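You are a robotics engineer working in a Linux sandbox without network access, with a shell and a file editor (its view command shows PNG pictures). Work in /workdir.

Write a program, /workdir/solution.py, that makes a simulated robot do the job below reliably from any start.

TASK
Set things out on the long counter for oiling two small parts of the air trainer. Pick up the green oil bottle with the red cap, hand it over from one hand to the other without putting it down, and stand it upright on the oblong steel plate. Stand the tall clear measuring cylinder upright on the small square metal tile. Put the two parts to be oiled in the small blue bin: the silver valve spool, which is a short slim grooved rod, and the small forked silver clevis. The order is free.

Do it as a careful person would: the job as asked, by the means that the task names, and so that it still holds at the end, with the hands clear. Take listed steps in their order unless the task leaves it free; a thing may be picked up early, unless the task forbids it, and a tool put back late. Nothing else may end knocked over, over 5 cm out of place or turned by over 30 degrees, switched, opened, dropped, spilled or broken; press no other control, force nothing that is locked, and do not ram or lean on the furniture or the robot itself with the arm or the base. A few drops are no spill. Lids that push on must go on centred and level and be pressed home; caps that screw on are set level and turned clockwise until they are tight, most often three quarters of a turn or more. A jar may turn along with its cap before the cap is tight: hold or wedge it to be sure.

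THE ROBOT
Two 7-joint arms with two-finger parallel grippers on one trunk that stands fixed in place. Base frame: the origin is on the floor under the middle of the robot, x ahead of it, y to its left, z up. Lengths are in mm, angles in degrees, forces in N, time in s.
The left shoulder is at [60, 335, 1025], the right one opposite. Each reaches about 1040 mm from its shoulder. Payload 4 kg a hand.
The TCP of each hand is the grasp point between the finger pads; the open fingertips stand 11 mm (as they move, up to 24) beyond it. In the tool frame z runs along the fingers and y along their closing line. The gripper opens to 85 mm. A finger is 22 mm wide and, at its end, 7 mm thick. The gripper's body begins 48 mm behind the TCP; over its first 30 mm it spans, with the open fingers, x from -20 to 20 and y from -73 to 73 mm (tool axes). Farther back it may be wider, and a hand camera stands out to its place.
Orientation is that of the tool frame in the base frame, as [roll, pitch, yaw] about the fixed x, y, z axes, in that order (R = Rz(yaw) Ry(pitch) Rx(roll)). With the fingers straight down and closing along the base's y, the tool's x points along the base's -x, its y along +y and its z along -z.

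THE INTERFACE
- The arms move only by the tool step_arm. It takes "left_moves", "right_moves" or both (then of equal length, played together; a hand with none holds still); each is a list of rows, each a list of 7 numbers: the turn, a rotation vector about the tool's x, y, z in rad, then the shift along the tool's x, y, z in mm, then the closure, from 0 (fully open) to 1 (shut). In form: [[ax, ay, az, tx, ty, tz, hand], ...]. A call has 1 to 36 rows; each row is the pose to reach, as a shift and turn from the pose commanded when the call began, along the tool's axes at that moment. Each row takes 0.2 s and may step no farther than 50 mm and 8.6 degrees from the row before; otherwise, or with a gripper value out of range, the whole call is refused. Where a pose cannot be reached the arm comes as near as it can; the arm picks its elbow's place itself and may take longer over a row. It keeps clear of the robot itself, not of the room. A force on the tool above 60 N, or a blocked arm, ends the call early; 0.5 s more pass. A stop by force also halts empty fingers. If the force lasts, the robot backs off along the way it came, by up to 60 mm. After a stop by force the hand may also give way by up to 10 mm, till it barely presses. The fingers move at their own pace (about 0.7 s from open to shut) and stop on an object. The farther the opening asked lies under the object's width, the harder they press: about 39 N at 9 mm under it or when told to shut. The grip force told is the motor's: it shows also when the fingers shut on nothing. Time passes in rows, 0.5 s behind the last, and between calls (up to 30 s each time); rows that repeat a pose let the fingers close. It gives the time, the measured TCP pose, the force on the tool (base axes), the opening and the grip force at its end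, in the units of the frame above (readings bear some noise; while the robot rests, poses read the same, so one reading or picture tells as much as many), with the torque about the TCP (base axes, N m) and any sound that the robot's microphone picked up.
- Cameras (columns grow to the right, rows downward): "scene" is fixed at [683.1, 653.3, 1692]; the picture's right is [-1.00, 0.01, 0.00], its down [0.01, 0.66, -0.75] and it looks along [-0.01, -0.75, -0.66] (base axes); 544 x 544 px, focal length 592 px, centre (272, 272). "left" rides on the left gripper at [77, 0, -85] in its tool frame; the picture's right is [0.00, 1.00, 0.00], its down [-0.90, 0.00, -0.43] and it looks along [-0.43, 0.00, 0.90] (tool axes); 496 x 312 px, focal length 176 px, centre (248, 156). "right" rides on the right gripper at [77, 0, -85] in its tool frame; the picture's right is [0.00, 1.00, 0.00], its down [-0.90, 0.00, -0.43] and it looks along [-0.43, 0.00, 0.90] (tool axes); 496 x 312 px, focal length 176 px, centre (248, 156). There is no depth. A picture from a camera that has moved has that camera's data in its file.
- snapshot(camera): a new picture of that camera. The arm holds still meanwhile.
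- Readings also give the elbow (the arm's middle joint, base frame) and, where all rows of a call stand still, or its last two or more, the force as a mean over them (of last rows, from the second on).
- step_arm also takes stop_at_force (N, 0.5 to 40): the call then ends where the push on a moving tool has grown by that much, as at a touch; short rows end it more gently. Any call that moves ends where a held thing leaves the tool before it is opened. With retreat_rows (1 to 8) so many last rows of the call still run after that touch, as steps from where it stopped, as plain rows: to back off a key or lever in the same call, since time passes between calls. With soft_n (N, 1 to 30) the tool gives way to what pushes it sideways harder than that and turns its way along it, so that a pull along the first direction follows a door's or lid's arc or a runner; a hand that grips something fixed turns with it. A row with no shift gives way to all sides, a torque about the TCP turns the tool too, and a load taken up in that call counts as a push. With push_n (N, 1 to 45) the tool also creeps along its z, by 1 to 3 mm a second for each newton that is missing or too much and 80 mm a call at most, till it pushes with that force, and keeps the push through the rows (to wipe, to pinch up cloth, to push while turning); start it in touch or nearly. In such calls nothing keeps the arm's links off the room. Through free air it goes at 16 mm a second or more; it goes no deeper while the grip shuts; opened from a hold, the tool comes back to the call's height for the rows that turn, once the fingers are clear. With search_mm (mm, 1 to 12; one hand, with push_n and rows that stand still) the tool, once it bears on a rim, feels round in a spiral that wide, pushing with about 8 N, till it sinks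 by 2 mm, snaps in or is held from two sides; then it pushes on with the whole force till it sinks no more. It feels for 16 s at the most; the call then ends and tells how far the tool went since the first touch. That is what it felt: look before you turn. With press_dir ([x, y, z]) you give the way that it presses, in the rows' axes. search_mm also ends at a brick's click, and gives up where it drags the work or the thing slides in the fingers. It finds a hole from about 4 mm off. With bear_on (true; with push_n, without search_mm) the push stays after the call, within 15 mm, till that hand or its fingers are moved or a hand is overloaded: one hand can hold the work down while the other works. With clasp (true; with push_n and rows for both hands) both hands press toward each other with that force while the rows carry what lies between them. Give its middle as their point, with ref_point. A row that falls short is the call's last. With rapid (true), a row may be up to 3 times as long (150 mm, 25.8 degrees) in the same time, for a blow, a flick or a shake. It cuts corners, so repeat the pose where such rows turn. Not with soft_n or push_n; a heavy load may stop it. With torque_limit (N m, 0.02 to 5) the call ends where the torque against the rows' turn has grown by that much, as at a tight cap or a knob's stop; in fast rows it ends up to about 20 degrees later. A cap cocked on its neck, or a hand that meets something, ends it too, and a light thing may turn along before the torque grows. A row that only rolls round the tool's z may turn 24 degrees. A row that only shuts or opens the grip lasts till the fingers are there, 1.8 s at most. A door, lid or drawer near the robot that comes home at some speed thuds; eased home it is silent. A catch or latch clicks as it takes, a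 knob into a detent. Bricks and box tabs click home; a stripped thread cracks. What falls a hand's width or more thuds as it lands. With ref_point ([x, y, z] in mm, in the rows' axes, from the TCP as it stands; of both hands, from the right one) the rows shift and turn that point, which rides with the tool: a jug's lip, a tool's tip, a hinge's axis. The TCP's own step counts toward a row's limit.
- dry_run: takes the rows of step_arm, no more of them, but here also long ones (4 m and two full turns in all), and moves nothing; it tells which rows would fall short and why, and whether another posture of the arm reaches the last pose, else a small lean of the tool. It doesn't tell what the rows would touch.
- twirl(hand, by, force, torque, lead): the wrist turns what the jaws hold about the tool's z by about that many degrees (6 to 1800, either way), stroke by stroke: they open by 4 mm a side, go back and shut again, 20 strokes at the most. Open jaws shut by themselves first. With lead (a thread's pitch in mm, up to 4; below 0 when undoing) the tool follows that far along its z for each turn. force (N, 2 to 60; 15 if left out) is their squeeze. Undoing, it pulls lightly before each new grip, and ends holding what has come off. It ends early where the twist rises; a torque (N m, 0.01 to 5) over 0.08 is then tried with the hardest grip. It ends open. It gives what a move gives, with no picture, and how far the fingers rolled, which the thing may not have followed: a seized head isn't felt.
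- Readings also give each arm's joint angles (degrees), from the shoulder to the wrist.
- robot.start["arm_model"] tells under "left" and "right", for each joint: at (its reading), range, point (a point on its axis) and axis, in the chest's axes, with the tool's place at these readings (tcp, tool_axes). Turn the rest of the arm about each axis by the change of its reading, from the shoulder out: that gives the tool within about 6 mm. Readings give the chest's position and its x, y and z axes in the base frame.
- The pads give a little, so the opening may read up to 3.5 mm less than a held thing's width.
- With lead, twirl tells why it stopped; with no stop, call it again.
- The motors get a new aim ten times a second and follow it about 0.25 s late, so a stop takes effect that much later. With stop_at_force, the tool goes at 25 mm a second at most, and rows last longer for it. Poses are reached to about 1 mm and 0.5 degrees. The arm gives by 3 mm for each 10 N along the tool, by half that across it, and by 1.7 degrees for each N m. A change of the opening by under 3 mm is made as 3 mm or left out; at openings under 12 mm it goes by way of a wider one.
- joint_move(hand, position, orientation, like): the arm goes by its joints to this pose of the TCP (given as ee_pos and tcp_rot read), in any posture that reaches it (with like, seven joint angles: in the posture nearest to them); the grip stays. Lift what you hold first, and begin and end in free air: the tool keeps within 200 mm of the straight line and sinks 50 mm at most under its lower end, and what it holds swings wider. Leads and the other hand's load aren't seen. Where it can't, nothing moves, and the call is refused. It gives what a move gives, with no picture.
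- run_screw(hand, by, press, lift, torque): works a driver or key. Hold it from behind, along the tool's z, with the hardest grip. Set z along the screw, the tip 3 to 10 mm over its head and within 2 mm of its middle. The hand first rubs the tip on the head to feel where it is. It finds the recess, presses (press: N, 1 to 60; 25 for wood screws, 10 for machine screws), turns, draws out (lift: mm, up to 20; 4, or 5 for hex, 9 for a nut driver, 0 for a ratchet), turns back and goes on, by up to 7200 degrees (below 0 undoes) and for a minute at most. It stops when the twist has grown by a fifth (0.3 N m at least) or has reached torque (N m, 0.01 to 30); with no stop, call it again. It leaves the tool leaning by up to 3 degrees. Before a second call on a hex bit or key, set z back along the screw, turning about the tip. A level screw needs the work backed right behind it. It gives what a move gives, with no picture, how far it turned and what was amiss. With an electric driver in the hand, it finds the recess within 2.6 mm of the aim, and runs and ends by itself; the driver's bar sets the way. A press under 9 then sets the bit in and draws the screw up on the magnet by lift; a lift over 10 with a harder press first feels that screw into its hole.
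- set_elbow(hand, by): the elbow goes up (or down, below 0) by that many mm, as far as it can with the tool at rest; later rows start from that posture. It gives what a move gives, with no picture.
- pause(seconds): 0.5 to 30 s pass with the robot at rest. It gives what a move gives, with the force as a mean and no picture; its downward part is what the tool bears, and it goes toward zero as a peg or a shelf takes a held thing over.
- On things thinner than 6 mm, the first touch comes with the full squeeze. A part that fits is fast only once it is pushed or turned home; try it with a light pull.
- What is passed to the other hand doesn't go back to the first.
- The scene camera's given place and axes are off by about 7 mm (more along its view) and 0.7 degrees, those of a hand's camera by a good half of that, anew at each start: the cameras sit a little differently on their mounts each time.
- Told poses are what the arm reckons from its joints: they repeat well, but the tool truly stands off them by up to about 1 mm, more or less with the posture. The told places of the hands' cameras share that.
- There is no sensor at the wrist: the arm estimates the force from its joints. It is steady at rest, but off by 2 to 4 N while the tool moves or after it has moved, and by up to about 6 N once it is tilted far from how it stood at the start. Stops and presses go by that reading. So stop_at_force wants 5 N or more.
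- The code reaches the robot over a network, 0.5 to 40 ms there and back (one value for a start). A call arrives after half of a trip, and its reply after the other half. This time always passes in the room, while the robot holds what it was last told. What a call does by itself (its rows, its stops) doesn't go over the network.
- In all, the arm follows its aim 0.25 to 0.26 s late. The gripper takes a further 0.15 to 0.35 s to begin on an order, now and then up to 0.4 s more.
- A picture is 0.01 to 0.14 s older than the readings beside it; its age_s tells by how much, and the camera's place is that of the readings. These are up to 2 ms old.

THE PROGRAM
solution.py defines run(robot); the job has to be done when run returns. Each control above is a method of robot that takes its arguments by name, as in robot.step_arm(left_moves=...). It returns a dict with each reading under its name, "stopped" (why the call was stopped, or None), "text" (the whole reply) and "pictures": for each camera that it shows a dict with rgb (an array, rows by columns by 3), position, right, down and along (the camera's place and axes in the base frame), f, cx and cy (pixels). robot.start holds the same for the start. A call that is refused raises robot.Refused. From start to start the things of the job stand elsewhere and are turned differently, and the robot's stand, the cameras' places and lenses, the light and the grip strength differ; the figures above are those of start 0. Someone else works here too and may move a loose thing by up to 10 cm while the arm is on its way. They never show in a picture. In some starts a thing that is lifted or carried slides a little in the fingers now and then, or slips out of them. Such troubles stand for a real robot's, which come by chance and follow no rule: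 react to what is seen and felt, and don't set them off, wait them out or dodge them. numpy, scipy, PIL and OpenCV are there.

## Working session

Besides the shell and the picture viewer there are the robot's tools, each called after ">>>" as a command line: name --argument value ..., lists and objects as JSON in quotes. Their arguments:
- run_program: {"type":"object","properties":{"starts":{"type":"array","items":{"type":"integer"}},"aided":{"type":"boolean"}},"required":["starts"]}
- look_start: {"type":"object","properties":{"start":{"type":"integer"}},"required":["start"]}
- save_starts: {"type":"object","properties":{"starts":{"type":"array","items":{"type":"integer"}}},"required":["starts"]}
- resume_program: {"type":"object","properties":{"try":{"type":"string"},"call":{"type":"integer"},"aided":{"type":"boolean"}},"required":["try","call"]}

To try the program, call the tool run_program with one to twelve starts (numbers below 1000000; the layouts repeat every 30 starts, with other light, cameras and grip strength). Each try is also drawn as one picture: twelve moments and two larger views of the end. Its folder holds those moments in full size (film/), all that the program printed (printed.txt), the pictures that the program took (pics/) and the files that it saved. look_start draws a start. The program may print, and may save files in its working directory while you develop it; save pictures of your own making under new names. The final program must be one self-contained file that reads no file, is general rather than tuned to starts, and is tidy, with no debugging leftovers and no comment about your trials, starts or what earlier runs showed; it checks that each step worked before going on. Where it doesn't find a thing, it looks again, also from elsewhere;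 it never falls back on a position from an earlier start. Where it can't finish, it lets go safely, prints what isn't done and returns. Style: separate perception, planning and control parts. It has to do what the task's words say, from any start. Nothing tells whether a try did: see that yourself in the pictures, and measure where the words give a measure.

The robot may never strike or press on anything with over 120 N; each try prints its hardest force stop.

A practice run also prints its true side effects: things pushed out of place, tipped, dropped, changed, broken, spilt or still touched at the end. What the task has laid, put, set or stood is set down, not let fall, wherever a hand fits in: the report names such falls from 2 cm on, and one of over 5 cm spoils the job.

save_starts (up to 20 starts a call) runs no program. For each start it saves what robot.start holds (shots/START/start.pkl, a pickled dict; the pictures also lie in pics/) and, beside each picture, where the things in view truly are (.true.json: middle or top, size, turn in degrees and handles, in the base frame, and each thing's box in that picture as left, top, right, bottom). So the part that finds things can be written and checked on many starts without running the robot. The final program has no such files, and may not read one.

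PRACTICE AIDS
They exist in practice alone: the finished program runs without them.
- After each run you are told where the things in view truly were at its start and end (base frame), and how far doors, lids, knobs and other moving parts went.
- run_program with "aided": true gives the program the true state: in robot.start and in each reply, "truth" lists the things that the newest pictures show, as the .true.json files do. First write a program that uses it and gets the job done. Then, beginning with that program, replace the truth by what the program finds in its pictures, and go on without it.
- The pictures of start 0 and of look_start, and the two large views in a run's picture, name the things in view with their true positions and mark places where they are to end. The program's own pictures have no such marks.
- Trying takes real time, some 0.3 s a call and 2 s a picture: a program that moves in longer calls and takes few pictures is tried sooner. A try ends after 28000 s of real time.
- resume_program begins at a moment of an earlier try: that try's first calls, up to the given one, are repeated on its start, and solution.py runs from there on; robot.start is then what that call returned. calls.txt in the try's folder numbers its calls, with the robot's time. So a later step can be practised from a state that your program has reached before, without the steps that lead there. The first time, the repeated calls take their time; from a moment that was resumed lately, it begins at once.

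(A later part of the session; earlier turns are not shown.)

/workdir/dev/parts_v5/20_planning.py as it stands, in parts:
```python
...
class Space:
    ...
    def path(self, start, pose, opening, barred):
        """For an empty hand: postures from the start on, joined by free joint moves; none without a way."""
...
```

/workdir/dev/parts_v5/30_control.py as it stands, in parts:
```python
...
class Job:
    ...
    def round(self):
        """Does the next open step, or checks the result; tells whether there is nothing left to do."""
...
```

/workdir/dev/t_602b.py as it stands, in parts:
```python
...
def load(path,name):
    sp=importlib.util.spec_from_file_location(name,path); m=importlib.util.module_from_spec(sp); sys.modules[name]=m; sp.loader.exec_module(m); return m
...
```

View /workdir/dev/m0.png

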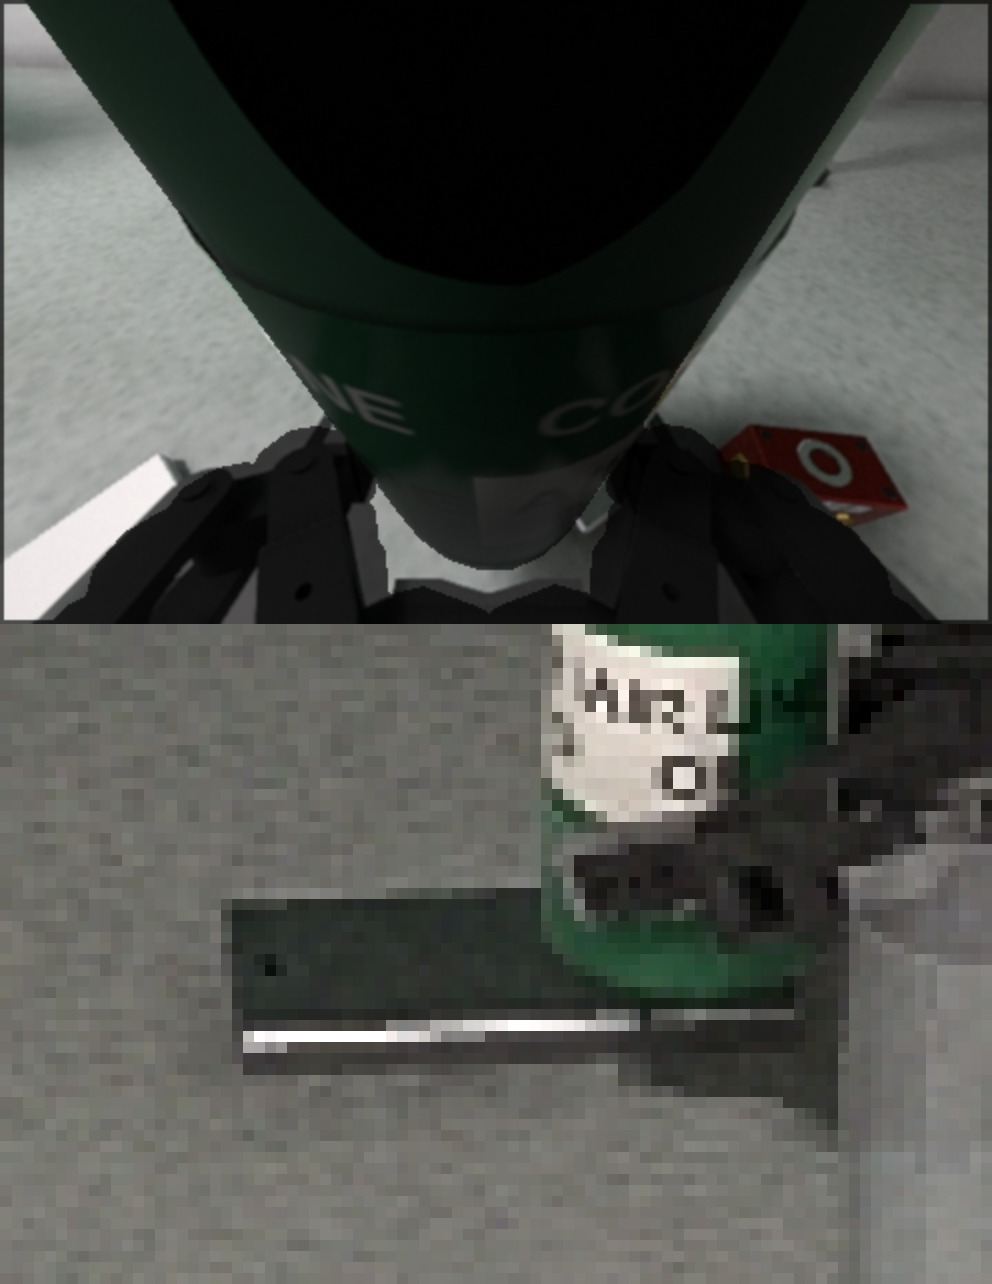

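```bash
cd /workdir/dev; export OMP_NUM_THREADS=1 OPENBLAS_NUM_THREADS=1; cat jumps.py; ls ../runs/*/looks.pkl | wc -l; ls ../runs/*/looks.pkl | cut -d/ -f3 | tr '\n' ' '; cat build.py; cat parts/90_truth.py; df -h /workdir | tail -1
```

```text
import show,sys,numpy as np
for r in sys.argv[1:]:
    L=show.log(r); last={}; rd=L[0][2]
    for i,(n,k,rep,T) in enumerate(L):
        prev=rd
        if 'left_ee_pos' in rep: rd=rep
        for nm,t in T.items():
            c=np.array(t['centre'],float)
            if nm in last and np.linalg.norm(c-last[nm][0])>5:
                held=any(x[h+'_grasp_force']>10 and np.linalg.norm(np.array(x[h+'_ee_pos'])-cc)<90 for x,cc in((rd,c),(prev,last[nm][0])) for h in('left','right'))
                if not held: print(r,i,n,nm,last[nm][0],'->',c,'yaw',last[nm][1],t['yaw'],'tilt',t['tilt'],'t',rd['t'],'since call',last[nm][2],'tcps',np.round(rd['left_ee_pos']),np.round(rd['right_ee_pos']))
            last[nm]=(c,t['yaw'],t['call'])
181
007_start0 008_start1 008_start2 008_start3 008_start4 008_start5 008_start8 009_start1 009_start10 009_start11 009_start12 009_start13 009_start6 009_start7 009_start9 010_start6 011_start6 012_start14 012_start15 012_start16 012_start17 012_start18 012_start19 012_start6 016_start14 016_start15 016_start17 016_start19 016_start30 016_start31 016_start32 016_start33 017_start15 017_start19 017_start34 017_start35 017_start36 017_start37 019_start37 019_start38 019_start39 019_start40 019_start41 019_start42 019_start43 019_start44 020_start41 020_start45 020_start46 020_start47 020_start48 020_start49 020_start60 020_start61 020_start62 020_start63 021_start64 021_start65 021_start66 021_start67 021_start68 021_start69 021_start70 021_start71 021_start72 021_start73 022_start65 022_start68 022_start72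 022_start74 022_start75 022_start76 022_start77 022_start78 022_start79 022_start90 023_start79 023_start91 023_start92 023_start93 023_start94 023_start95 023_start96 023_start97 023_start98 023_start99 024_start79 025_start100 025_start101 025_start102 025_start103 025_start104 025_start105 025_start106 025_start107 025_start108 025_start109 026_start100 027_start110 027_start111 027_start112 027_start113 027_start114 027_start115 027_start116 027_start117 027_start118 027_start119 028_start115 028_start140 028_start141 028_start142 028_start143 028_start144 028_start145 028_start146 028_start147 028_start148 028_start149 029_start120 029_start121 029_start122 029_start123 029_start124 029_start125 029_start126 029_start127 029_start128 029_start129 029_start130 029_start131 030_start132 030_start133 030_start134 030_start135 030_start136 030_start137 030_start138 030_start139 030_start172 030_start174 030_start176 030_start178 033_start219 035_start228 038_start228 039_start228 046_start101 046_start105 046_start146 046_start241 047_start241 048_start241 049_start241 050_start241 051_start240 051_start242 051_start243 051_start245 051_start248 051_start249 053_start253 053_start257 054_start101 054_start115 054_start146 054_start241 054_start257 055_start257 056_start600 056_start601 056_start602 056_start603 056_start604 056_start605 056_start606 056_start607 056_start608 056_start609 056_start610 056_start611 import sys,glob
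def source(extra=()):
    fs=sorted(glob.glob('/workdir/dev/parts/[0-8]*.py'))+['/workdir/dev/parts/'+e for e in extra]
    return ''.join(open(f).read() for f in fs).rstrip('\n')+'\n'
def module(extra=()):
    import types
    open('/workdir/dev/_sol.py','w').write(source(extra))
    import importlib,_sol; return importlib.reload(_sol)
if __name__=='__main__':
    open('/workdir/solution.py','w').write(source(sys.argv[1:]))


# ---- development only: logs the calls and compares what the program believes with the truth
import pickle, sys, time, traceback
np.set_printoptions(precision=1, suppress=True, linewidth=200)
NAMES={'air tool oil can':'bottle','steel slide plate':'plate','measuring cylinder':'cylinder','polished metal tile':'tile','valve spool':'spool','rod clevis':'clevis','parts bin':'bin','power supply box':'supply','valve body':'valve'}
TRUTH={}
RESUME={}
LOG=[]
LOOKS=[]
class Proxy:
    def __init__(s,r): s.r=r; s.start={**RESUME.get('start',{}),**r.start}; s.Refused=r.Refused; s.note(r.start); LOG.append(('start',{},s.start,dict(TRUTH)))
    def note(s,rep):
        for t in rep.get('truth',[]):
            if t['name'] in NAMES and 'centre' in t: TRUTH[NAMES[t['name']]]={**t,'call':len(LOG)}
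            if t['name']=='bin blue' and TRUTH.get('bin',{}).get('call')!=len(LOG): TRUTH['bin']={'centre':[t['top'][0],t['top'][1],t['top'][2]+22],'yaw':t['yaw'],'tilt':0,'call':len(LOG)}
    def __getattr__(s,n):
        def f(**k):
            try: rep=getattr(s.r,n)(**k)
            except s.Refused as e:
                print('  after',len(LOG)-1,n,'REFUSED',str(e)[:90],np.array(k.get('position',0)),np.array(k.get('like',0))); raise
            s.note(rep)
            LOG.append((n,k,{a:b for a,b in rep.items() if a not in('truth',)},dict(TRUTH)))
            if rep['stopped'] and 'as much as' not in rep['stopped']: print('  call',len(LOG)-1,n,rep['stopped'][:90])
            return rep
        return f
def plain(t): return (t.name,np.array(t.centre),np.array(t.axis),t.on_end)
_look=Job.look; _transfer=Job.transfer; _find=World.find; SAID={}
def compare(job,things):
    for n,t in things.items():
        T=TRUTH.get(n)
        if T and len(LOG)-T['call']<=3:
            d=t.centre-np.array(T['centre'])
            if n not in BYSTANDERS and length(d)>6 and length(d-SAID.get(n,0))>3: print('  call',len(LOG)-1,'WRONG',n,d,'tilt',T['tilt']); SAID[n]=d
def look(s,*a):
    before={n:plain(t) for n,t in s.world.things.items()}; hb={h:(g.name,g.width,g.centre,g.axis,g.up) for h,g in s.body.held.items() if g}; old=dict(s.body.held)
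    r=_look(s,*a)
    LOOKS.append(dict(call=len(LOG),before=before,held=hb,after={n:plain(t) for n,t in s.world.things.items()},held_after={h:(g.name,g.width,g.centre,g.axis,g.up) for h,g in s.body.held.items() if g},fits={},mounts=s.world.mounts))
    for n,t in s.world.things.items():
        if n in before and length(t.centre-before[n][1])>9: print('  call',len(LOG)-1,'moved',n,t.centre-before[n][1])
    for h,g in s.body.held.items():
        if g and length(g.centre-old[h].centre)>5: print('  call',len(LOG)-1,'slid',g.name,'to %.0f'%g.height)
        if g and length(g.axis-old[h].axis)>.01: print('  call',len(LOG)-1,'LEANS',g.name,'pitch %.1f -> %.1f'%(old[h].upright_pitch,g.upright_pitch),'true tilt',TRUTH[g.name]['tilt'])
    compare(s,{**s.world.things,**{g.name:s.body.load(h) for h,g in s.body.held.items() if g and g.name in PROFILES}})
    return r
def transfer(s,c):
    print(len(LOG)-1,c.grip.name,c.hand[0],'%.0f'%c.score,'aside' if c.aside else ''); return _transfer(s,c)
def find(s,names,views,choosy):
    _find(s,names,views,choosy)
    for n in names:
        if n not in s.things: print('  NOT FOUND',n)
        elif n in TRUTH and length(s.things[n].centre-TRUTH[n]['centre'])>7: print('  find WRONG',n,s.things[n].centre-TRUTH[n]['centre'])
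_release=Job.release
def release(s,hand,*a):
    n=s.body.held[hand].name
    if n in PROFILES and n in TRUTH: print('  call',len(LOG)-1,'release',n,'true tilt',TRUTH[n]['tilt'],'pitch %.0f'%s.body.pose(hand)[4])
    return _release(s,hand,*a)
Job.release=release
Job.look=look; Job.transfer=transfer; World.find=find
_do=Job.do
def do(s):
    if RESUME:
        s.laid=set(RESUME['laid']); s.keeper=RESUME['keeper']; s.world.mounts={k:np.array(v) for k,v in RESUME['mounts'].items()}
        s.world.things={n:Thing(n,np.array(c),np.array(a)) for n,(c,a) in RESUME['things'].items()}; s.body.closure={h:1-s.body.opening(h)/85 for h in HANDS}
        exec(RESUME['code'],{**globals(),'s':s})
    try: _do(s)
    except Exception: traceback.print_exc(file=sys.stdout); raise
Job.do=do
_run=run
def run(robot):
    t=time.process_time()
    try: _run(Proxy(robot))
    finally: pickle.dump(LOG,open('log.pkl','wb')); pickle.dump(LOOKS,open('looks.pkl','wb')); print('calls',len(LOG),'looks',len(LOOKS),'cpu %.0f'%(time.process_time()-t))
/dev/vda        252G   44G   38G  54% /
```

```bash
cd /workdir/dev; sed -n 430,883p parts/20_planning.py
```

```text
    @property
    def carry_heights(self):
        """Heights over the counter for the load's underside; a part at least just clears the bin's rim."""
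        return (SIZES["bin"][2] + OVER_RIM, 89.0, 130.0, 200.0) if self.name in PARTS else (50.0, 75.0, 115.0, 200.0)

    @property
    def upright_pitch(self):
        """The pitch at which the thing is set down."""
        return min(np.degrees(np.arctan2(-self.up[2], self.up[0])), 90.0)

    @property
    def height(self):
        """How far over a vessel's foot the pads hold it."""
        return SIZES[self.name][2] / 2 - self.centre @ self.axis

    @property
    def precarious(self):
        return self.name in PROFILES and self.height > HIGHEST_HOLD

    @property
    def endwise(self):
        return abs(self.axis[1]) > 0.7

    @cached_property
    def balls(self):
        """Balls round the held thing, in the tool frame."""
        if self.name not in PROFILES:
            long, _, thick = SIZES[self.name]
            spots = np.linspace(thick - long, long - thick, 5) / 2
            frame = np.array([self.axis, np.cross(self.axis, self.up), self.up])
            corners = grid(*[(-1, 1)] * 3).reshape(-1, 3) * (np.array(SIZES[self.name]) / 2 - 1) @ frame
            return np.array([(*(self.centre + s * self.axis), thick / 2) for s in spots]
                            + [(*(self.centre + corner), 1) for corner in corners if self.name == "clevis"])
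        half = SIZES[self.name][2] / 2
        radius = SIZES[self.name][0] / 2
        across = np.array([(0, 1, 0), np.cross(self.axis, (0, 1, 0))])
        rim = (radius - 6) * level(np.arange(0, 360, 45))[:, :2] @ across + (6 - half) * self.axis
        core = [(*(self.centre + (h - half) * self.axis), radius_at(self.name, h))
                for h in np.linspace(radius, 2 * half - 12, 7)]
        return np.array(core + [(*(self.centre + point), 6) for point in rim])

    def ends_at(self, poses):
        """Balls round the pads and the held thing at poses of the hand."""
        balls = np.vstack([pad_balls(self.width), self.balls])
        return carried(balls, poses[..., :3], tool_axes(poses[..., 3], poses[..., 4]))

    def hang(self, pitch):
        """How far the load or the fingertips reach below the TCP."""
        ends = self.ends_at(np.multiply.outer(pitch, (0, 0, 0, 0, 1)))
        return (ends[..., 3] - ends[..., 2]).max(-1)

    def hovering(self, pose):
        """The pose over a given one at which a carry ends."""
        return raised(pose, max(COUNTER + self.carry_heights[0] + self.hang(pose[4]) - pose[2], 0))

    def poses(self, centre, headings, pitch):
        """Poses of the hand that have the thing's middle at the given place."""
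        headings, pitch = np.broadcast_arrays(np.array(headings, float), pitch)
        position = centre - tool_axes(headings, pitch) @ self.centre
        return np.concatenate([position, np.stack([headings, pitch], -1)], -1)

    def thing_at(self, position, axes):
        """The held thing, with the tool at that pose."""
        return Thing(self.name, position + axes @ self.centre, axes @ self.axis)

    def holding(self, centre, position, axes):
        """This grip with the thing's middle at a place, but midway between the pads, and the tool at that pose."""
        return replace(self, centre=(centre - position) @ axes * (1, 0, 1))

    def seen_as(self, vessel, position, axes):
        """This grip with its vessel placed and leaning as it is seen, and the tool at that pose."""
        return replace(self.holding(vessel.centre, position, axes), axis=vessel.axis @ axes, up=vessel.axis @ axes)


def vessel_grip(name, height, pitch):
    """A grip round an upright vessel, at a height over its foot."""
    axes = tool_axes(0.0, pitch)
    centre = (SIZES[name][2] / 2 - height) * UP + (1 if name == "bottle" else 4, 0, 0)
    return Grip(name, 2 * radius_at(name, height), centre @ axes, UP @ axes, UP @ axes, 0.3 * (pitch - 30))


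def part_grip(name, endwise, pitch, play, ahead, tip_gap):
    """A grip on a lying part, by its ends or across, with the fingertips just over the surface.

    The part's middle lies so far ahead of the middle of the pads.
    """
    width, middle = SIZES[name][0 if endwise else 1], SIZES[name][2] / 2
    tip, p = fingertip(width), np.radians(pitch)
    corner = tip * np.array([np.cos(p), 0, -np.sin(p)]) - PAD_HALF_WIDTH * np.array([np.sin(p), 0, np.cos(p)])
    rise = middle - tip_gap
    behind = rise / np.tan(p)
    before = min(rise * np.tan(p), 2 * PAD_HALF_WIDTH / np.sin(p) - behind)
    axes = tool_axes(0.0, pitch)
    centre = corner + ((before - behind) / 2 + ahead * (1 if endwise else 2), 0, rise)
    axis = np.array([0.0, 1, 0]) if endwise else axes[0]
    merit = 4 - 0.25 * abs(85 - pitch) - 10 * endwise - abs(ahead) - 2 * tip_gap
    return Grip(name, width, centre @ axes, axis, UP @ axes, merit, play)


def toppling_grip(name, pitch, play):
    """A grip round a part that stands on end. With the fingers upright it leans so far that it will lie down."""
    axes = tool_axes(0.0, pitch)
    return Grip(name, SIZES[name][1], np.array([0.0, 0, 12]), UP @ axes, -axes[0], -0.3 * abs(pitch - 40), play)


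def backed_off(poses, distance):
    back = -distance * tool_axes(poses[..., 3], poses[..., 4])[..., 2]
    return poses + np.concatenate([back, 0 * back[..., :2]], -1)


def raised(poses, height):
    return poses + np.array([0, 0, height, 0, 0])


@dataclass
class Choice:
    """A rated way to take or leave a thing. A take names how it is left, and a place if that isn't the goal."""

    score: float = -np.inf
    hand: str = None
    grip: Grip = None
    pose: np.ndarray = None
    leave: "Choice" = None
    aside: Thing = None

    def __bool__(self):
        return bool(np.isfinite(self.score))

    def adapted_to(self, grip):
        """The pose that has the vessel upright at the same place, after it has shifted in the hand."""
        thing = self.grip.thing_at(self.pose[:3], tool_axes(*self.pose[3:]))
        return replace(self, grip=grip, pose=grip.poses(thing.centre, self.pose[3], grip.upright_pitch))


def best(choices):
    return max(choices, key=lambda choice: choice.score, default=Choice())


def jointly(*scores):
    """The score of steps that all have to work: mostly that of the worst."""
    return min(scores) + 0.1 * (np.mean(scores) - min(scores)) if np.isfinite(min(scores)) else -np.inf


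def in_place(name, things, slack=1.0):
    """Whether a thing is seen to rest well on or in its goal."""
    thing, goal = things.get(name), things.get(GOALS[name])
    if thing is None or goal is None:
        return False
    offset = abs((thing.centre - goal.centre) @ turn_about(UP, goal.yaw))[:2]
    if name in PARTS:
        return offset.max() < BIN_INSIDE and thing.centre[2] < goal.top
    allowed = 10 * slack + np.array([PLATE_LEEWAY * (name == "bottle"), 0])
    return thing.standing and support_of(thing, things) == goal.name and (offset < allowed).all()


@dataclass
class Planner:
    """Chooses hands, grips and poses. Once the bottle is handed over, only its keeper takes it."""

    arms: dict
    things: dict
    giver: str = None
    keeper: str = None
    failures: tuple = ()
    leeway: float = 0.0

    def having(self, *things):
        return replace(self, things={**self.things, **{thing.name: thing for thing in things}})

    def space(self, hand, without=None, other=None):
        things = {name: thing for name, thing in self.things.items() if name != without}
        return Space(self.arms[hand], things, other, leeway=self.leeway)

    def hands_for(self, name):
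        return (self.keeper,) if name == "bottle" and self.keeper else HANDS

    def shunned(self, hand, poses):
        """A penalty for poses like those that have failed before."""
        return sum(25.0 * (length(pose_change(pose, poses)) < 20) for failed, pose in self.failures if failed == hand)

    def draw(self, hand, thing):
        """The change of pose that draws a far bottle along the counter to where the arm can lift it."""
        spoke = (self.arms[hand].shoulder - thing.centre) * (1, 1, 0)
        needed = thing is self.things.get("bottle") and support_of(thing, self.things) == "counter"
        return np.append(needed * max(length(spoke) - LIFTING_REACH, 0) * unit(spoke), (0, 0))

    def choose(self, hand, grip, thing, poses, merits=0.0, other=None):
        """The best of some poses at a thing, for coming or going empty and for rising or sinking with it."""
        space, touch = self.space(hand, thing.name, other), ("counter", support_of(thing, self.things))
        empty = np.stack([backed_off(poses, share * APPROACH) for share in (0, 0.3, 0.65, 1)], 1)
        draw = self.draw(hand, thing)
        if length(draw) > LONGEST_DRAW:
            return Choice()
        loaded = np.stack([poses, raised(poses, grip.lift * (other is None))], 1) + draw
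        scores = self.space(hand, thing.name).rate(loaded, grip.width, None if grip.name in PARTS else grip, touch)
        able = np.isfinite(scores)
        if able.any():
            scores[able] = np.minimum(scores[able], space.rate(empty[able], grip.opening, touch=touch))
        scores += grip.merit + merits - 0.25 * length(draw) - self.shunned(hand, poses)
        return Choice(scores.max(), hand, grip, poses[scores.argmax()])

    # Ways to take and to leave things

    def stand(self, hand, grip, thing, heading=None, other=None):
        """The best pose at which a grip meets an upright vessel, near a heading if one is given."""
        headings = self.space(hand).outward(thing.centre) + np.arange(-90, 91, 7.5)
        merits = 0.0 if heading is None else -0.12 * abs(wrap(headings - heading))
        return self.choose(hand, grip, thing, grip.poses(thing.centre, headings, grip.upright_pitch), merits, other)

    def on_goal(self, name, along=0.0):
        goal = self.things[GOALS[name]]
        return upright(name, goal.centre + along * goal.axis, goal.top)

    def onto_goal(self, hand, grip, heading=None):
        """The best pose for standing a vessel on its goal; on the plate a little nearer if that is far."""
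        choices = [self.stand(hand, grip, self.on_goal(grip.name), heading)]
        if grip.name == "bottle" and choices[0].score < 5:
            plate = self.things["plate"]
            nearer = np.sign((self.arms[hand].shoulder - plate.centre) @ plate.axis)
            for along in (PLATE_LEEWAY / 2, PLATE_LEEWAY):
                choice = self.stand(hand, grip, self.on_goal("bottle", nearer * along), heading)
                choices.append(replace(choice, score=choice.score - 0.3 * along))
        return best(choices)

    def bin_poses(self, hand, grip):
        """Poses at which a part can be let go in the bin, and their scores: the lower the better."""
        box, space = self.things["bin"], self.space(hand, grip.name)
        pitches = (90, 75, 60) if grip.endwise else (grip.upright_pitch,)
        options = []
        for turn, pitch, aside, ahead in product(range(0, 360, 45), pitches, range(-24, 25, 8), (0, 14)):
            along, across = level(box.yaw + turn + np.array([0, 90]))
            if not (grip.endwise and ahead):
                shift = aside * along if grip.endwise else aside * across + ahead * along
                options.append(grip.poses(box.centre + shift, box.yaw + turn, pitch))
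        options = np.array(options)
        options[:, 2] = box.seat + grip.hang(options[:, 4])
        poses, scores = [], []
        for drop, cost in DROP_COSTS.items():
            if np.max(scores, initial=-np.inf) < AMPLE_MARGIN - cost:
                rows = np.stack([raised(options, height) for height in (drop, 25, 45, OVER_BIN)], 1)
                poses.append(rows[:, 0])
                scores.append(space.rate(rows, grip.width + BIN_PLAY, grip, ("counter",), 8.0) - cost)
        poses = np.vstack(poses)
        return poses, np.concatenate(scores) - self.shunned(hand, poses)

    @cached_property
    def room_for_spool(self):
        """If the spool is still to be laid, the best ways to do it: their scores and the balls of the room needed."""
        take = "spool" in self.things and not in_place("spool", self.things) and self.part_transfer("spool")
        if not take:
            return None
        poses, scores = self.bin_poses(take.hand, take.grip)
        top = np.argsort(-scores)[:30]
        return scores[top] - scores.max(), take.grip.ends_at(poses[top])

    def into_bin(self, hand, grip, heading=None):
        """The best pose at which to let a part go in the bin, leaving room for the other."""
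        box = self.things["bin"]
        poses, scores = self.bin_poses(hand, grip)
        laid = carried(grip.balls, poses[:, :3], tool_axes(poses[:, 3], poses[:, 4]))
        if grip.name == "spool" and not in_place("clevis", self.things):
            scores += 0.7 * np.minimum(length((laid.mean(1)[:, :3] - box.centre)[:, :2]), 16)
        if grip.name == "clevis" and self.room_for_spool:
            losses, needed = self.room_for_spool
            laid[..., 2] -= (poses[:, 2] - grip.hang(poses[:, 4]) - box.seat)[:, None]
            scores += (losses - 3 * np.clip(8 - ball_gap(laid[:, None], needed), 0, 11)).max(-1)
        if heading is not None:
            outward = self.space(hand).outward(box.centre)
            scores -= 0.08 * abs(wrap(poses[:, 3] - outward) - wrap(heading - outward))
        return Choice(scores.max(), hand, grip, poses[scores.argmax()])

    def put_aside(self, hand, grip, pose):
        """The nearest pose at which a load can be left on bare counter."""
        space = self.space(hand)
        radius = (SIZES[grip.name][0] + 1) / 2
        choice = Choice()
        for distance, direction in [(0, 0), *product((30, 60, 100, 160), range(0, 360, 45))]:
            place = pose[:3] + tool_axes(pose[3], pose[4]) @ grip.centre + distance * level(direction)
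            place[2] = COUNTER + SIZES[grip.name][2] / 2
            bare = space.ground_gap(place) > radius + min(distance / 2, 15)
            if bare and place[0] > min(pose[0] - 10, SAFE_FROM_EDGE) and choice.score < 25 - 0.5 * distance:
                headings = np.append(pose[3], space.outward(place) + np.arange(-60, 61, 20))
                merits = -0.5 * distance - 0.3 * np.minimum(abs(wrap(headings - pose[3])), 60)
                poses = grip.poses(place, headings, grip.upright_pitch)
                poses[:, 2] = COUNTER + grip.hang(poses[:, 4])
                choice = best([choice, self.choose(hand, grip, Thing(grip.name, place, UP), poses, merits)])
        return choice

    # Whole transfers

    def part_transfer(self, name):
        return next(filter(None, (self.part_transfer_with(name, *kind) for kind in PART_GRIPS)), Choice())

    def part_transfer_with(self, name, play, shifts, tip_gaps, leeway):
        part, plans = self.things[name], []
        for endwise, hand in product((False, True), HANDS):
            takes = []
            for pitch, ahead, tip_gap in product((90, 80, 70, 60, 50, 42), shifts, tip_gaps):
                grip = part_grip(name, endwise, pitch, play, ahead, tip_gap)
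                if part.on_end:
                    pitch -= 30
                    grip = toppling_grip(name, pitch, play)
                poses = grip.poses(part.centre, part.yaw + 90 * endwise + np.array([0, 180]), pitch)
                takes.append(replace(self, leeway=leeway).choose(hand, grip, part, poses))
            for take in sorted(filter(None, takes), key=lambda choice: -choice.score)[:2]:
                if take.score > best(plans).score - 3:
                    leave = self.into_bin(hand, take.grip, take.pose[3])
                    plans.append(replace(take, score=jointly(take.score, 10 + leave.score), leave=leave))
        return best(plans)

    def vessel_transfer(self, name, aside=None):
        """One hand moves a standing vessel onto its goal, or to a place aside."""
        plans = []
        for hand, pitch in product(self.hands_for(name), (10, 18, 25, 32)):
            grip = vessel_grip(name, HIGH_GRIPS[name], pitch)
            take = self.stand(hand, grip, self.things[name])
            if take:
                leave = self.stand(hand, grip, aside) if aside else self.onto_goal(hand, grip)
                plans.append(replace(take, score=jointly(take.score, leave.score), leave=leave, aside=aside))
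        return best(plans)

    def bottle_transfer(self):
        """One hand takes the bottle high or low; the other takes it over there where it is free."""
        high = [vessel_grip("bottle", HIGH_GRIPS["bottle"], pitch) for pitch in (8, 15, 22)]
        low = [vessel_grip("bottle", LOW_GRIP, pitch) for pitch in (10, 14, 18)]
        plans = []
        for giver, (first, second) in product(HANDS, ((high, low), (low, high))):
            take = best(self.stand(giver, grip, self.things["bottle"]) for grip in first)
            if take:
                leave = best(self.onto_goal(OTHER[giver], grip) for grip in second)
                score = jointly(take.score, leave.score) + 30 * (giver == self.giver)
                plans.append(replace(take, score=score, leave=leave))
        return best(plans)

    def righting(self, name):
        """One hand takes a lying vessel from above, to stand it up nearby."""
        vessel, plans = self.things[name], []
        for hand, height, pitch in product(self.hands_for(name), (80, 60, 100), (4, 12, 20)):
            grip = vessel_grip(name, height, pitch)
            poses = grip.poses(vessel.centre, [vessel.yaw], pitch + 90)
            take = self.choose(hand, grip, vessel, poses, -0.2 * abs(height - 80))
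            plans.append(replace(take, aside=vessel))
        return best(plans)

    def transfer(self, name):
        if name in PARTS:
            return self.part_transfer(name)
        if not self.things[name].standing:
            return self.righting(name)
        return self.bottle_transfer() if name == "bottle" and not self.keeper else self.vessel_transfer(name)

    def detour(self, side, start, goal):
        """A penalty for a way of the bottle that is roundabout or high."""
        space = self.space(side.hand, "bottle")
        poses = space.haul(space.arm.inverse(start), start, goal, side.grip, "plate")
        if poses is None:
            return 100.0
        return 0.08 * max(length(np.diff(poses[:, :3], axis=0)).sum() - length((goal - start)[:3]) - 25, 0)

    def meeting(self, take, start):
        """The pose in which the giver offers the bottle: low, over bare counter and on its way."""
        giver, receiver = take, take.leave
        places = grid(np.arange(520.0, 821, 60), np.arange(-420, 241, 60), (0, 60, 140)).reshape(-1, 3)
        costs = 0.25 * places[:, 2] + 0.03 * sum(length((places - side.pose[:3])[:, :2]) for side in (giver, receiver))
        costs += 0.6 * np.clip(60 - self.space(giver.hand, "bottle").ground_gap(places), 0, 40)
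        places[:, 2] += COUNTER + giver.grip.carry_heights[0] + SIZES["bottle"][2] / 2
        sides = []
        for side in (giver, receiver):
            headings = (-1 if side.hand == "left" else 1) * np.array([20, 35, 50, 65, 80])
            poses = side.grip.poses(places[:, None], headings + np.zeros((len(places), 1)), side.grip.upright_pitch)
            rows = np.stack([poses, backed_off(poses, APPROACH)], -2).reshape(-1, 2, 5)
            space = self.space(side.hand, "bottle")
            scores = np.minimum(space.rate(rows, FULL_OPENING), space.rate(rows[:, :1], side.grip.width, side.grip))
            sides.append((poses, scores.reshape(poses.shape[:2]) - self.shunned(side.hand, poses)))
        (gives, give_scores), (takes, take_scores) = sides
        scores = np.minimum(give_scores[:, :, None], take_scores[:, None, :]) - costs[:, None, None]
        scores -= 0.4 * np.maximum(110 - abs(gives[:, :, None, 3] - takes[:, None, :, 3]), 0)
        plans = {}
        for index in np.argsort(-scores, axis=None)[:200]:
            place, i, j = np.unravel_index(index, scores.shape)
            score, give, get = scores[place, i, j], gives[place, i], takes[place, j]
            if len(plans) == MEETINGS_TRIED or score <= best(plans.values()).score:
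                break
            pair = [np.vstack(self.arms[hand].balls(self.arms[hand].inverse(pose), FULL_OPENING))
                    for hand, pose in ((giver.hand, give), (receiver.hand, get))]
            if place not in plans and ball_gap(*pair) > 4:
                score -= self.detour(giver, start, give)
                score -= self.detour(receiver, get, receiver.grip.hovering(receiver.pose))
                plans[place] = Choice(score, giver.hand, giver.grip, give)
        return best(plans.values())

    def take_over(self, hand, held, bottle, other):
        """The best way to take the bottle above or below the grip in which the other hand holds it."""
        below = min(LOW_GRIP, held.height - GRIP_SPACING + 3)
        above = max(HIGH_GRIPS["bottle"], held.height + GRIP_SPACING - 3)
        plans = []
        for height, pitch in product((below, above), (4, 10, 14, 18, 22)):
            grip = vessel_grip("bottle", height, pitch)
            take = 18 < height < HIGHEST_HOLD - 6 and self.stand(hand, grip, bottle, other=other)
            if take:
                plans.append(replace(take, score=jointly(take.score + 12, self.onto_goal(hand, grip).score)))
        return best(plans)

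    # The order

    def best_order(self, names):
        """The open transfers as choices, in the order whose worst step is best."""
        known = {}

        def steps(order):
            for i, name in enumerate(order):
                moved = tuple(sorted(set(order[:i]) & set(PROFILES)))
                if (name, moved) not in known:
                    known[name, moved] = self.having(*map(self.on_goal, moved)).transfer(name)
                yield name, known[name, moved]

        def rating(order):
            scores = np.maximum([choice.score for _, choice in steps(order)], -1000)
            rolls_about = set(PARTS) <= set(order) and order.index("spool") < order.index("clevis")
            return scores.mean() + min(scores.min(), 20) - 3 * rolls_about

        return dict(steps(max(permutations(names), key=rating)))

    def making_way(self, name):
        """A vessel's move to a free place after which a transfer that can't be done now can be done."""
        plans = []
        places = grid(np.arange(530.0, 831, 75), np.arange(-490, 211, 70), [COUNTER]).reshape(-1, 3)
        for vessel in (self.things[other] for other in PROFILES if other in self.things):
            out_of_reach = upright(vessel.name, (5000, 0), COUNTER)
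            if not vessel.standing or not (vessel.name == name or self.having(out_of_reach).transfer(name)):
                continue
            free = places[self.space("left", vessel.name).ground_gap(places) > 65]
            for place in free[np.argsort(length(free - vessel.centre))]:
                after = self.having(upright(vessel.name, place, COUNTER))
                score = after.transfer(name).score
                if score > best(plans).score and GOALS[vessel.name] in self.things:
                    move = self.vessel_transfer(vessel.name, after.things[vessel.name])
                    plans.append(replace(move, score=min(move.score, score, after.transfer(vessel.name).score)))
                if best(plans).score > 12:
                    break
        return best(plans)

    def next_take(self, names):
        """What to take next, and how."""
        steps = self.best_order(names)
        for name, choice in steps.items():
            if not choice and not self.transfer(name):
                move = self.making_way(name)
                if move:
                    return move
        return next(filter(None, map(self.transfer, steps)), Choice())
```

```bash
cd /workdir/dev; export OMP_NUM_THREADS=1 OPENBLAS_NUM_THREADS=1; cat > mk_jumps.py <<'E'
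"""all logged looks in which a belief jumped, with the truth"""
import pickle,glob,os,numpy as np
from multiprocessing import Pool
def one(d):
    try: L=pickle.load(open(d+'/log.pkl','rb')); K=pickle.load(open(d+'/looks.pkl','rb'))
    except Exception as e: return []
    out=[]
    for lk in K:
        c=lk['call']-1
        for n,t in lk['after'].items():
            if n in lk['before'] and n in L[c][3]:
                b=lk['before'][n][1]; a=t[1]; T=L[c][3][n]; tc=np.array(T['centre'],float)
                eb,ea,j=np.linalg.norm((b-tc)[:2]),np.linalg.norm((a-tc)[:2]),np.linalg.norm(a-b)
                if j>12 or (eb>15 and c-T['call']<3 and n not in('supply','valve')): out.append((os.path.basename(d),c,n,round(j),round(eb),round(ea),[g[0] for g in lk['held'].values()]))
    return out
if __name__=='__main__':
    with Pool(2) as p: D=sum(p.map(one,[os.path.dirname(f) for f in sorted(glob.glob('/workdir/runs/*/looks.pkl'))],1),[])
    pickle.dump(D,open('/tmp/jumps.pkl','wb'))
    from collections import Counter
    print('real found',Counter(r[2] for r in D if r[3]>12 and r[5]<8)); print('false',[r for r in D if r[3]>12 and r[5]>=8]); print('missed',Counter((r[0],r[2]) for r in D if r[3]<=12))
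E
time python3 mk_jumps.py
```

```text
real found Counter({'clevis': 32, 'tile': 13, 'spool': 12, 'bottle': 12, 'plate': 5, 'valve': 5, 'bin': 5, 'supply': 4})
false [('008_start1', 202, 'spool', 102, 6, 64, []), ('008_start4', 174, 'supply', 14, 6, 13, []), ('008_start4', 186, 'supply', 13, 9, 22, []), ('008_start4', 193, 'supply', 15, 22, 32, ['clevis']), ('008_start8', 357, 'clevis', 143, 1, 142, []), ('016_start19', 283, 'plate', 109, 1, 109, ['cylinder']), ('016_start19', 287, 'plate', 57, 109, 152, ['cylinder']), ('016_start19', 291, 'plate', 89, 152, 63, ['cylinder']), ('016_start32', 130, 'clevis', 13, 1, 12, ['bottle']), ('016_start32', 158, 'bin', 13, 3, 14, ['bottle']), ('017_start37', 40, 'supply', 23, 430, 422, []), ('017_start37', 244, 'spool', 30, 538, 519, []), ('017_start37', 559, 'spool', 30, 539, 519, []), ('017_start37', 681, 'spool', 26, 528, 533, []), ('019_start39', 203, 'valve', 17, 6, 12, ['bottle']), ('027_start110', 190, 'clevis', 100, 94, 187, []), ('027_start112', 94, 'bin', 15, 2, 16, ['bottle']), ('027_start115', 40, 'supply', 64, 3, 63, []), ('027_start115', 40, 'tile', 44, 1, 43, []), ('027_start115', 44, 'spool', 55, 1, 56, []), ('027_start115', 60, 'clevis', 28, 1, 27, []), ('027_start115', 79, 'plate', 37, 1, 36, ['cylinder']), ('027_start115', 87, 'bottle', 28, 0, 28, ['cylinder']), ('027_start115', 99, 'tile', 44, 1, 43, []), ('027_start115', 129, 'valve', 27, 5, 27, ['bottle']), ('027_start115', 159, 'clevis', 128, 27, 134, ['bottle']), ('027_start115', 167, 'cylinder', 107, 125, 179, ['bottle']), ('027_start115', 191, 'clevis', 135, 134, 254, []), ('027_start115', 196, 'clevis', 87, 254, 230, []), ('027_start115', 200, 'bottle', 37, 0, 37, []), ('027_start115', 228, 'supply', 64, 4, 62, []), ('027_start115', 228, 'tile', 44, 1, 43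, []), ('027_start115', 232, 'supply', 100, 62, 82, []), ('027_start115', 232, 'clevis', 126, 230, 120, []), ('027_start115', 239, 'valve', 27, 5, 27, []), ('027_start115', 239, 'bottle', 36, 1, 37, []), ('027_start115', 271, 'tile', 43, 1, 43, []), ('027_start115', 315, 'tile', 44, 1, 43, []), ('027_start115', 315, 'bottle', 38, 1, 38, []), ('027_start115', 327, 'supply', 61, 1, 62, []), ('027_start115', 358, 'tile', 44, 1, 43, ['clevis']), ('027_start115', 403, 'tile', 45, 1, 44, []), ('027_start115', 411, 'spool', 129, 56, 51, []), ('027_start115', 411, 'bottle', 38, 0, 38, []), ('027_start115', 436, 'valve', 27, 5, 27, []), ('027_start115', 436, 'tile', 44, 1, 43, []), ('027_start115', 436, 'bottle', 38, 1, 38, []), ('027_start115', 457, 'spool', 20, 801, 784, []), ('027_start115', 477, 'valve', 27, 4, 27, []), ('027_start115', 481, 'supply', 99, 62, 80, []), ('027_start115', 481, 'bottle', 36, 3, 38, []), ('027_start115', 488, 'tile', 44, 0, 44, ['cylinder']), ('027_start115', 496, 'plate', 39, 1, 38, ['cylinder']), ('027_start115', 555, 'valve', 21, 4, 21, []), ('027_start115', 555, 'tile', 44, 1, 43, []), ('027_start115', 555, 'bottle', 38, 1, 38, []), ('027_start115', 598, 'supply', 64, 3, 63, []), ('027_start115', 605, 'tile', 44, 1, 43, []), ('027_start115', 605, 'bottle', 39, 1, 38, []), ('027_start115', 609, 'valve', 27, 5, 27, []), ('027_start115', 609, 'spool', 54, 1, 56, []), ('027_start115', 617, 'tile', 51, 43, 8, []), ('027_start115', 634, 'bottle', 38, 0, 38, []), ('027_start115', 642, 'plate', 36, 2, 37, []), ('027_start115', 650, 'tile', 50, 8, 43, []), ('027_start115', 657, 'cylinder', 17, 640, 624, ['spool']), ('027_start115', 665, 'supply', 64, 2, 63, ['spool']), ('027_start115', 665, 'tile', 44, 1, 43, ['spool']), ('033_start219', 22, 'plate', 60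, 1, 60, []), ('033_start219', 196, 'plate', 60, 1, 60, ['bottle']), ('056_start602', 182, 'plate', 127, 0, 128, ['bottle']), ('056_start602', 205, 'plate', 37, 134, 104, [])]
missed Counter({('027_start115', 'cylinder'): 104, ('027_start115', 'spool'): 102, ('027_start115', 'tile'): 65, ('027_start115', 'bottle'): 63, ('033_start219', 'plate'): 53, ('056_start602', 'plate'): 47, ('027_start115', 'plate'): 43, ('017_start37', 'spool'): 42, ('027_start115', 'clevis'): 32, ('025_start100', 'clevis'): 25, ('027_start110', 'clevis'): 18, ('033_start219', 'bottle'): 16, ('017_start37', 'tile'): 7, ('008_start8', 'clevis'): 5, ('008_start1', 'spool'): 4, ('021_start68', 'bin'): 4, ('008_start3', 'spool'): 3, ('027_start112', 'bin'): 3, ('008_start4', 'spool'): 2, ('008_start5', 'clevis'): 2, ('008_start8', 'spool'): 2, ('008_start2', 'spool'): 1, ('008_start5', 'spool'): 1, ('016_start19', 'bottle'): 1, ('021_start68', 'clevis'): 1, ('030_start174', 'clevis'): 1, ('056_start602', 'bottle'): 1})
real	0m6.696s
user	0m3.632s
sys	0m6.048s
```

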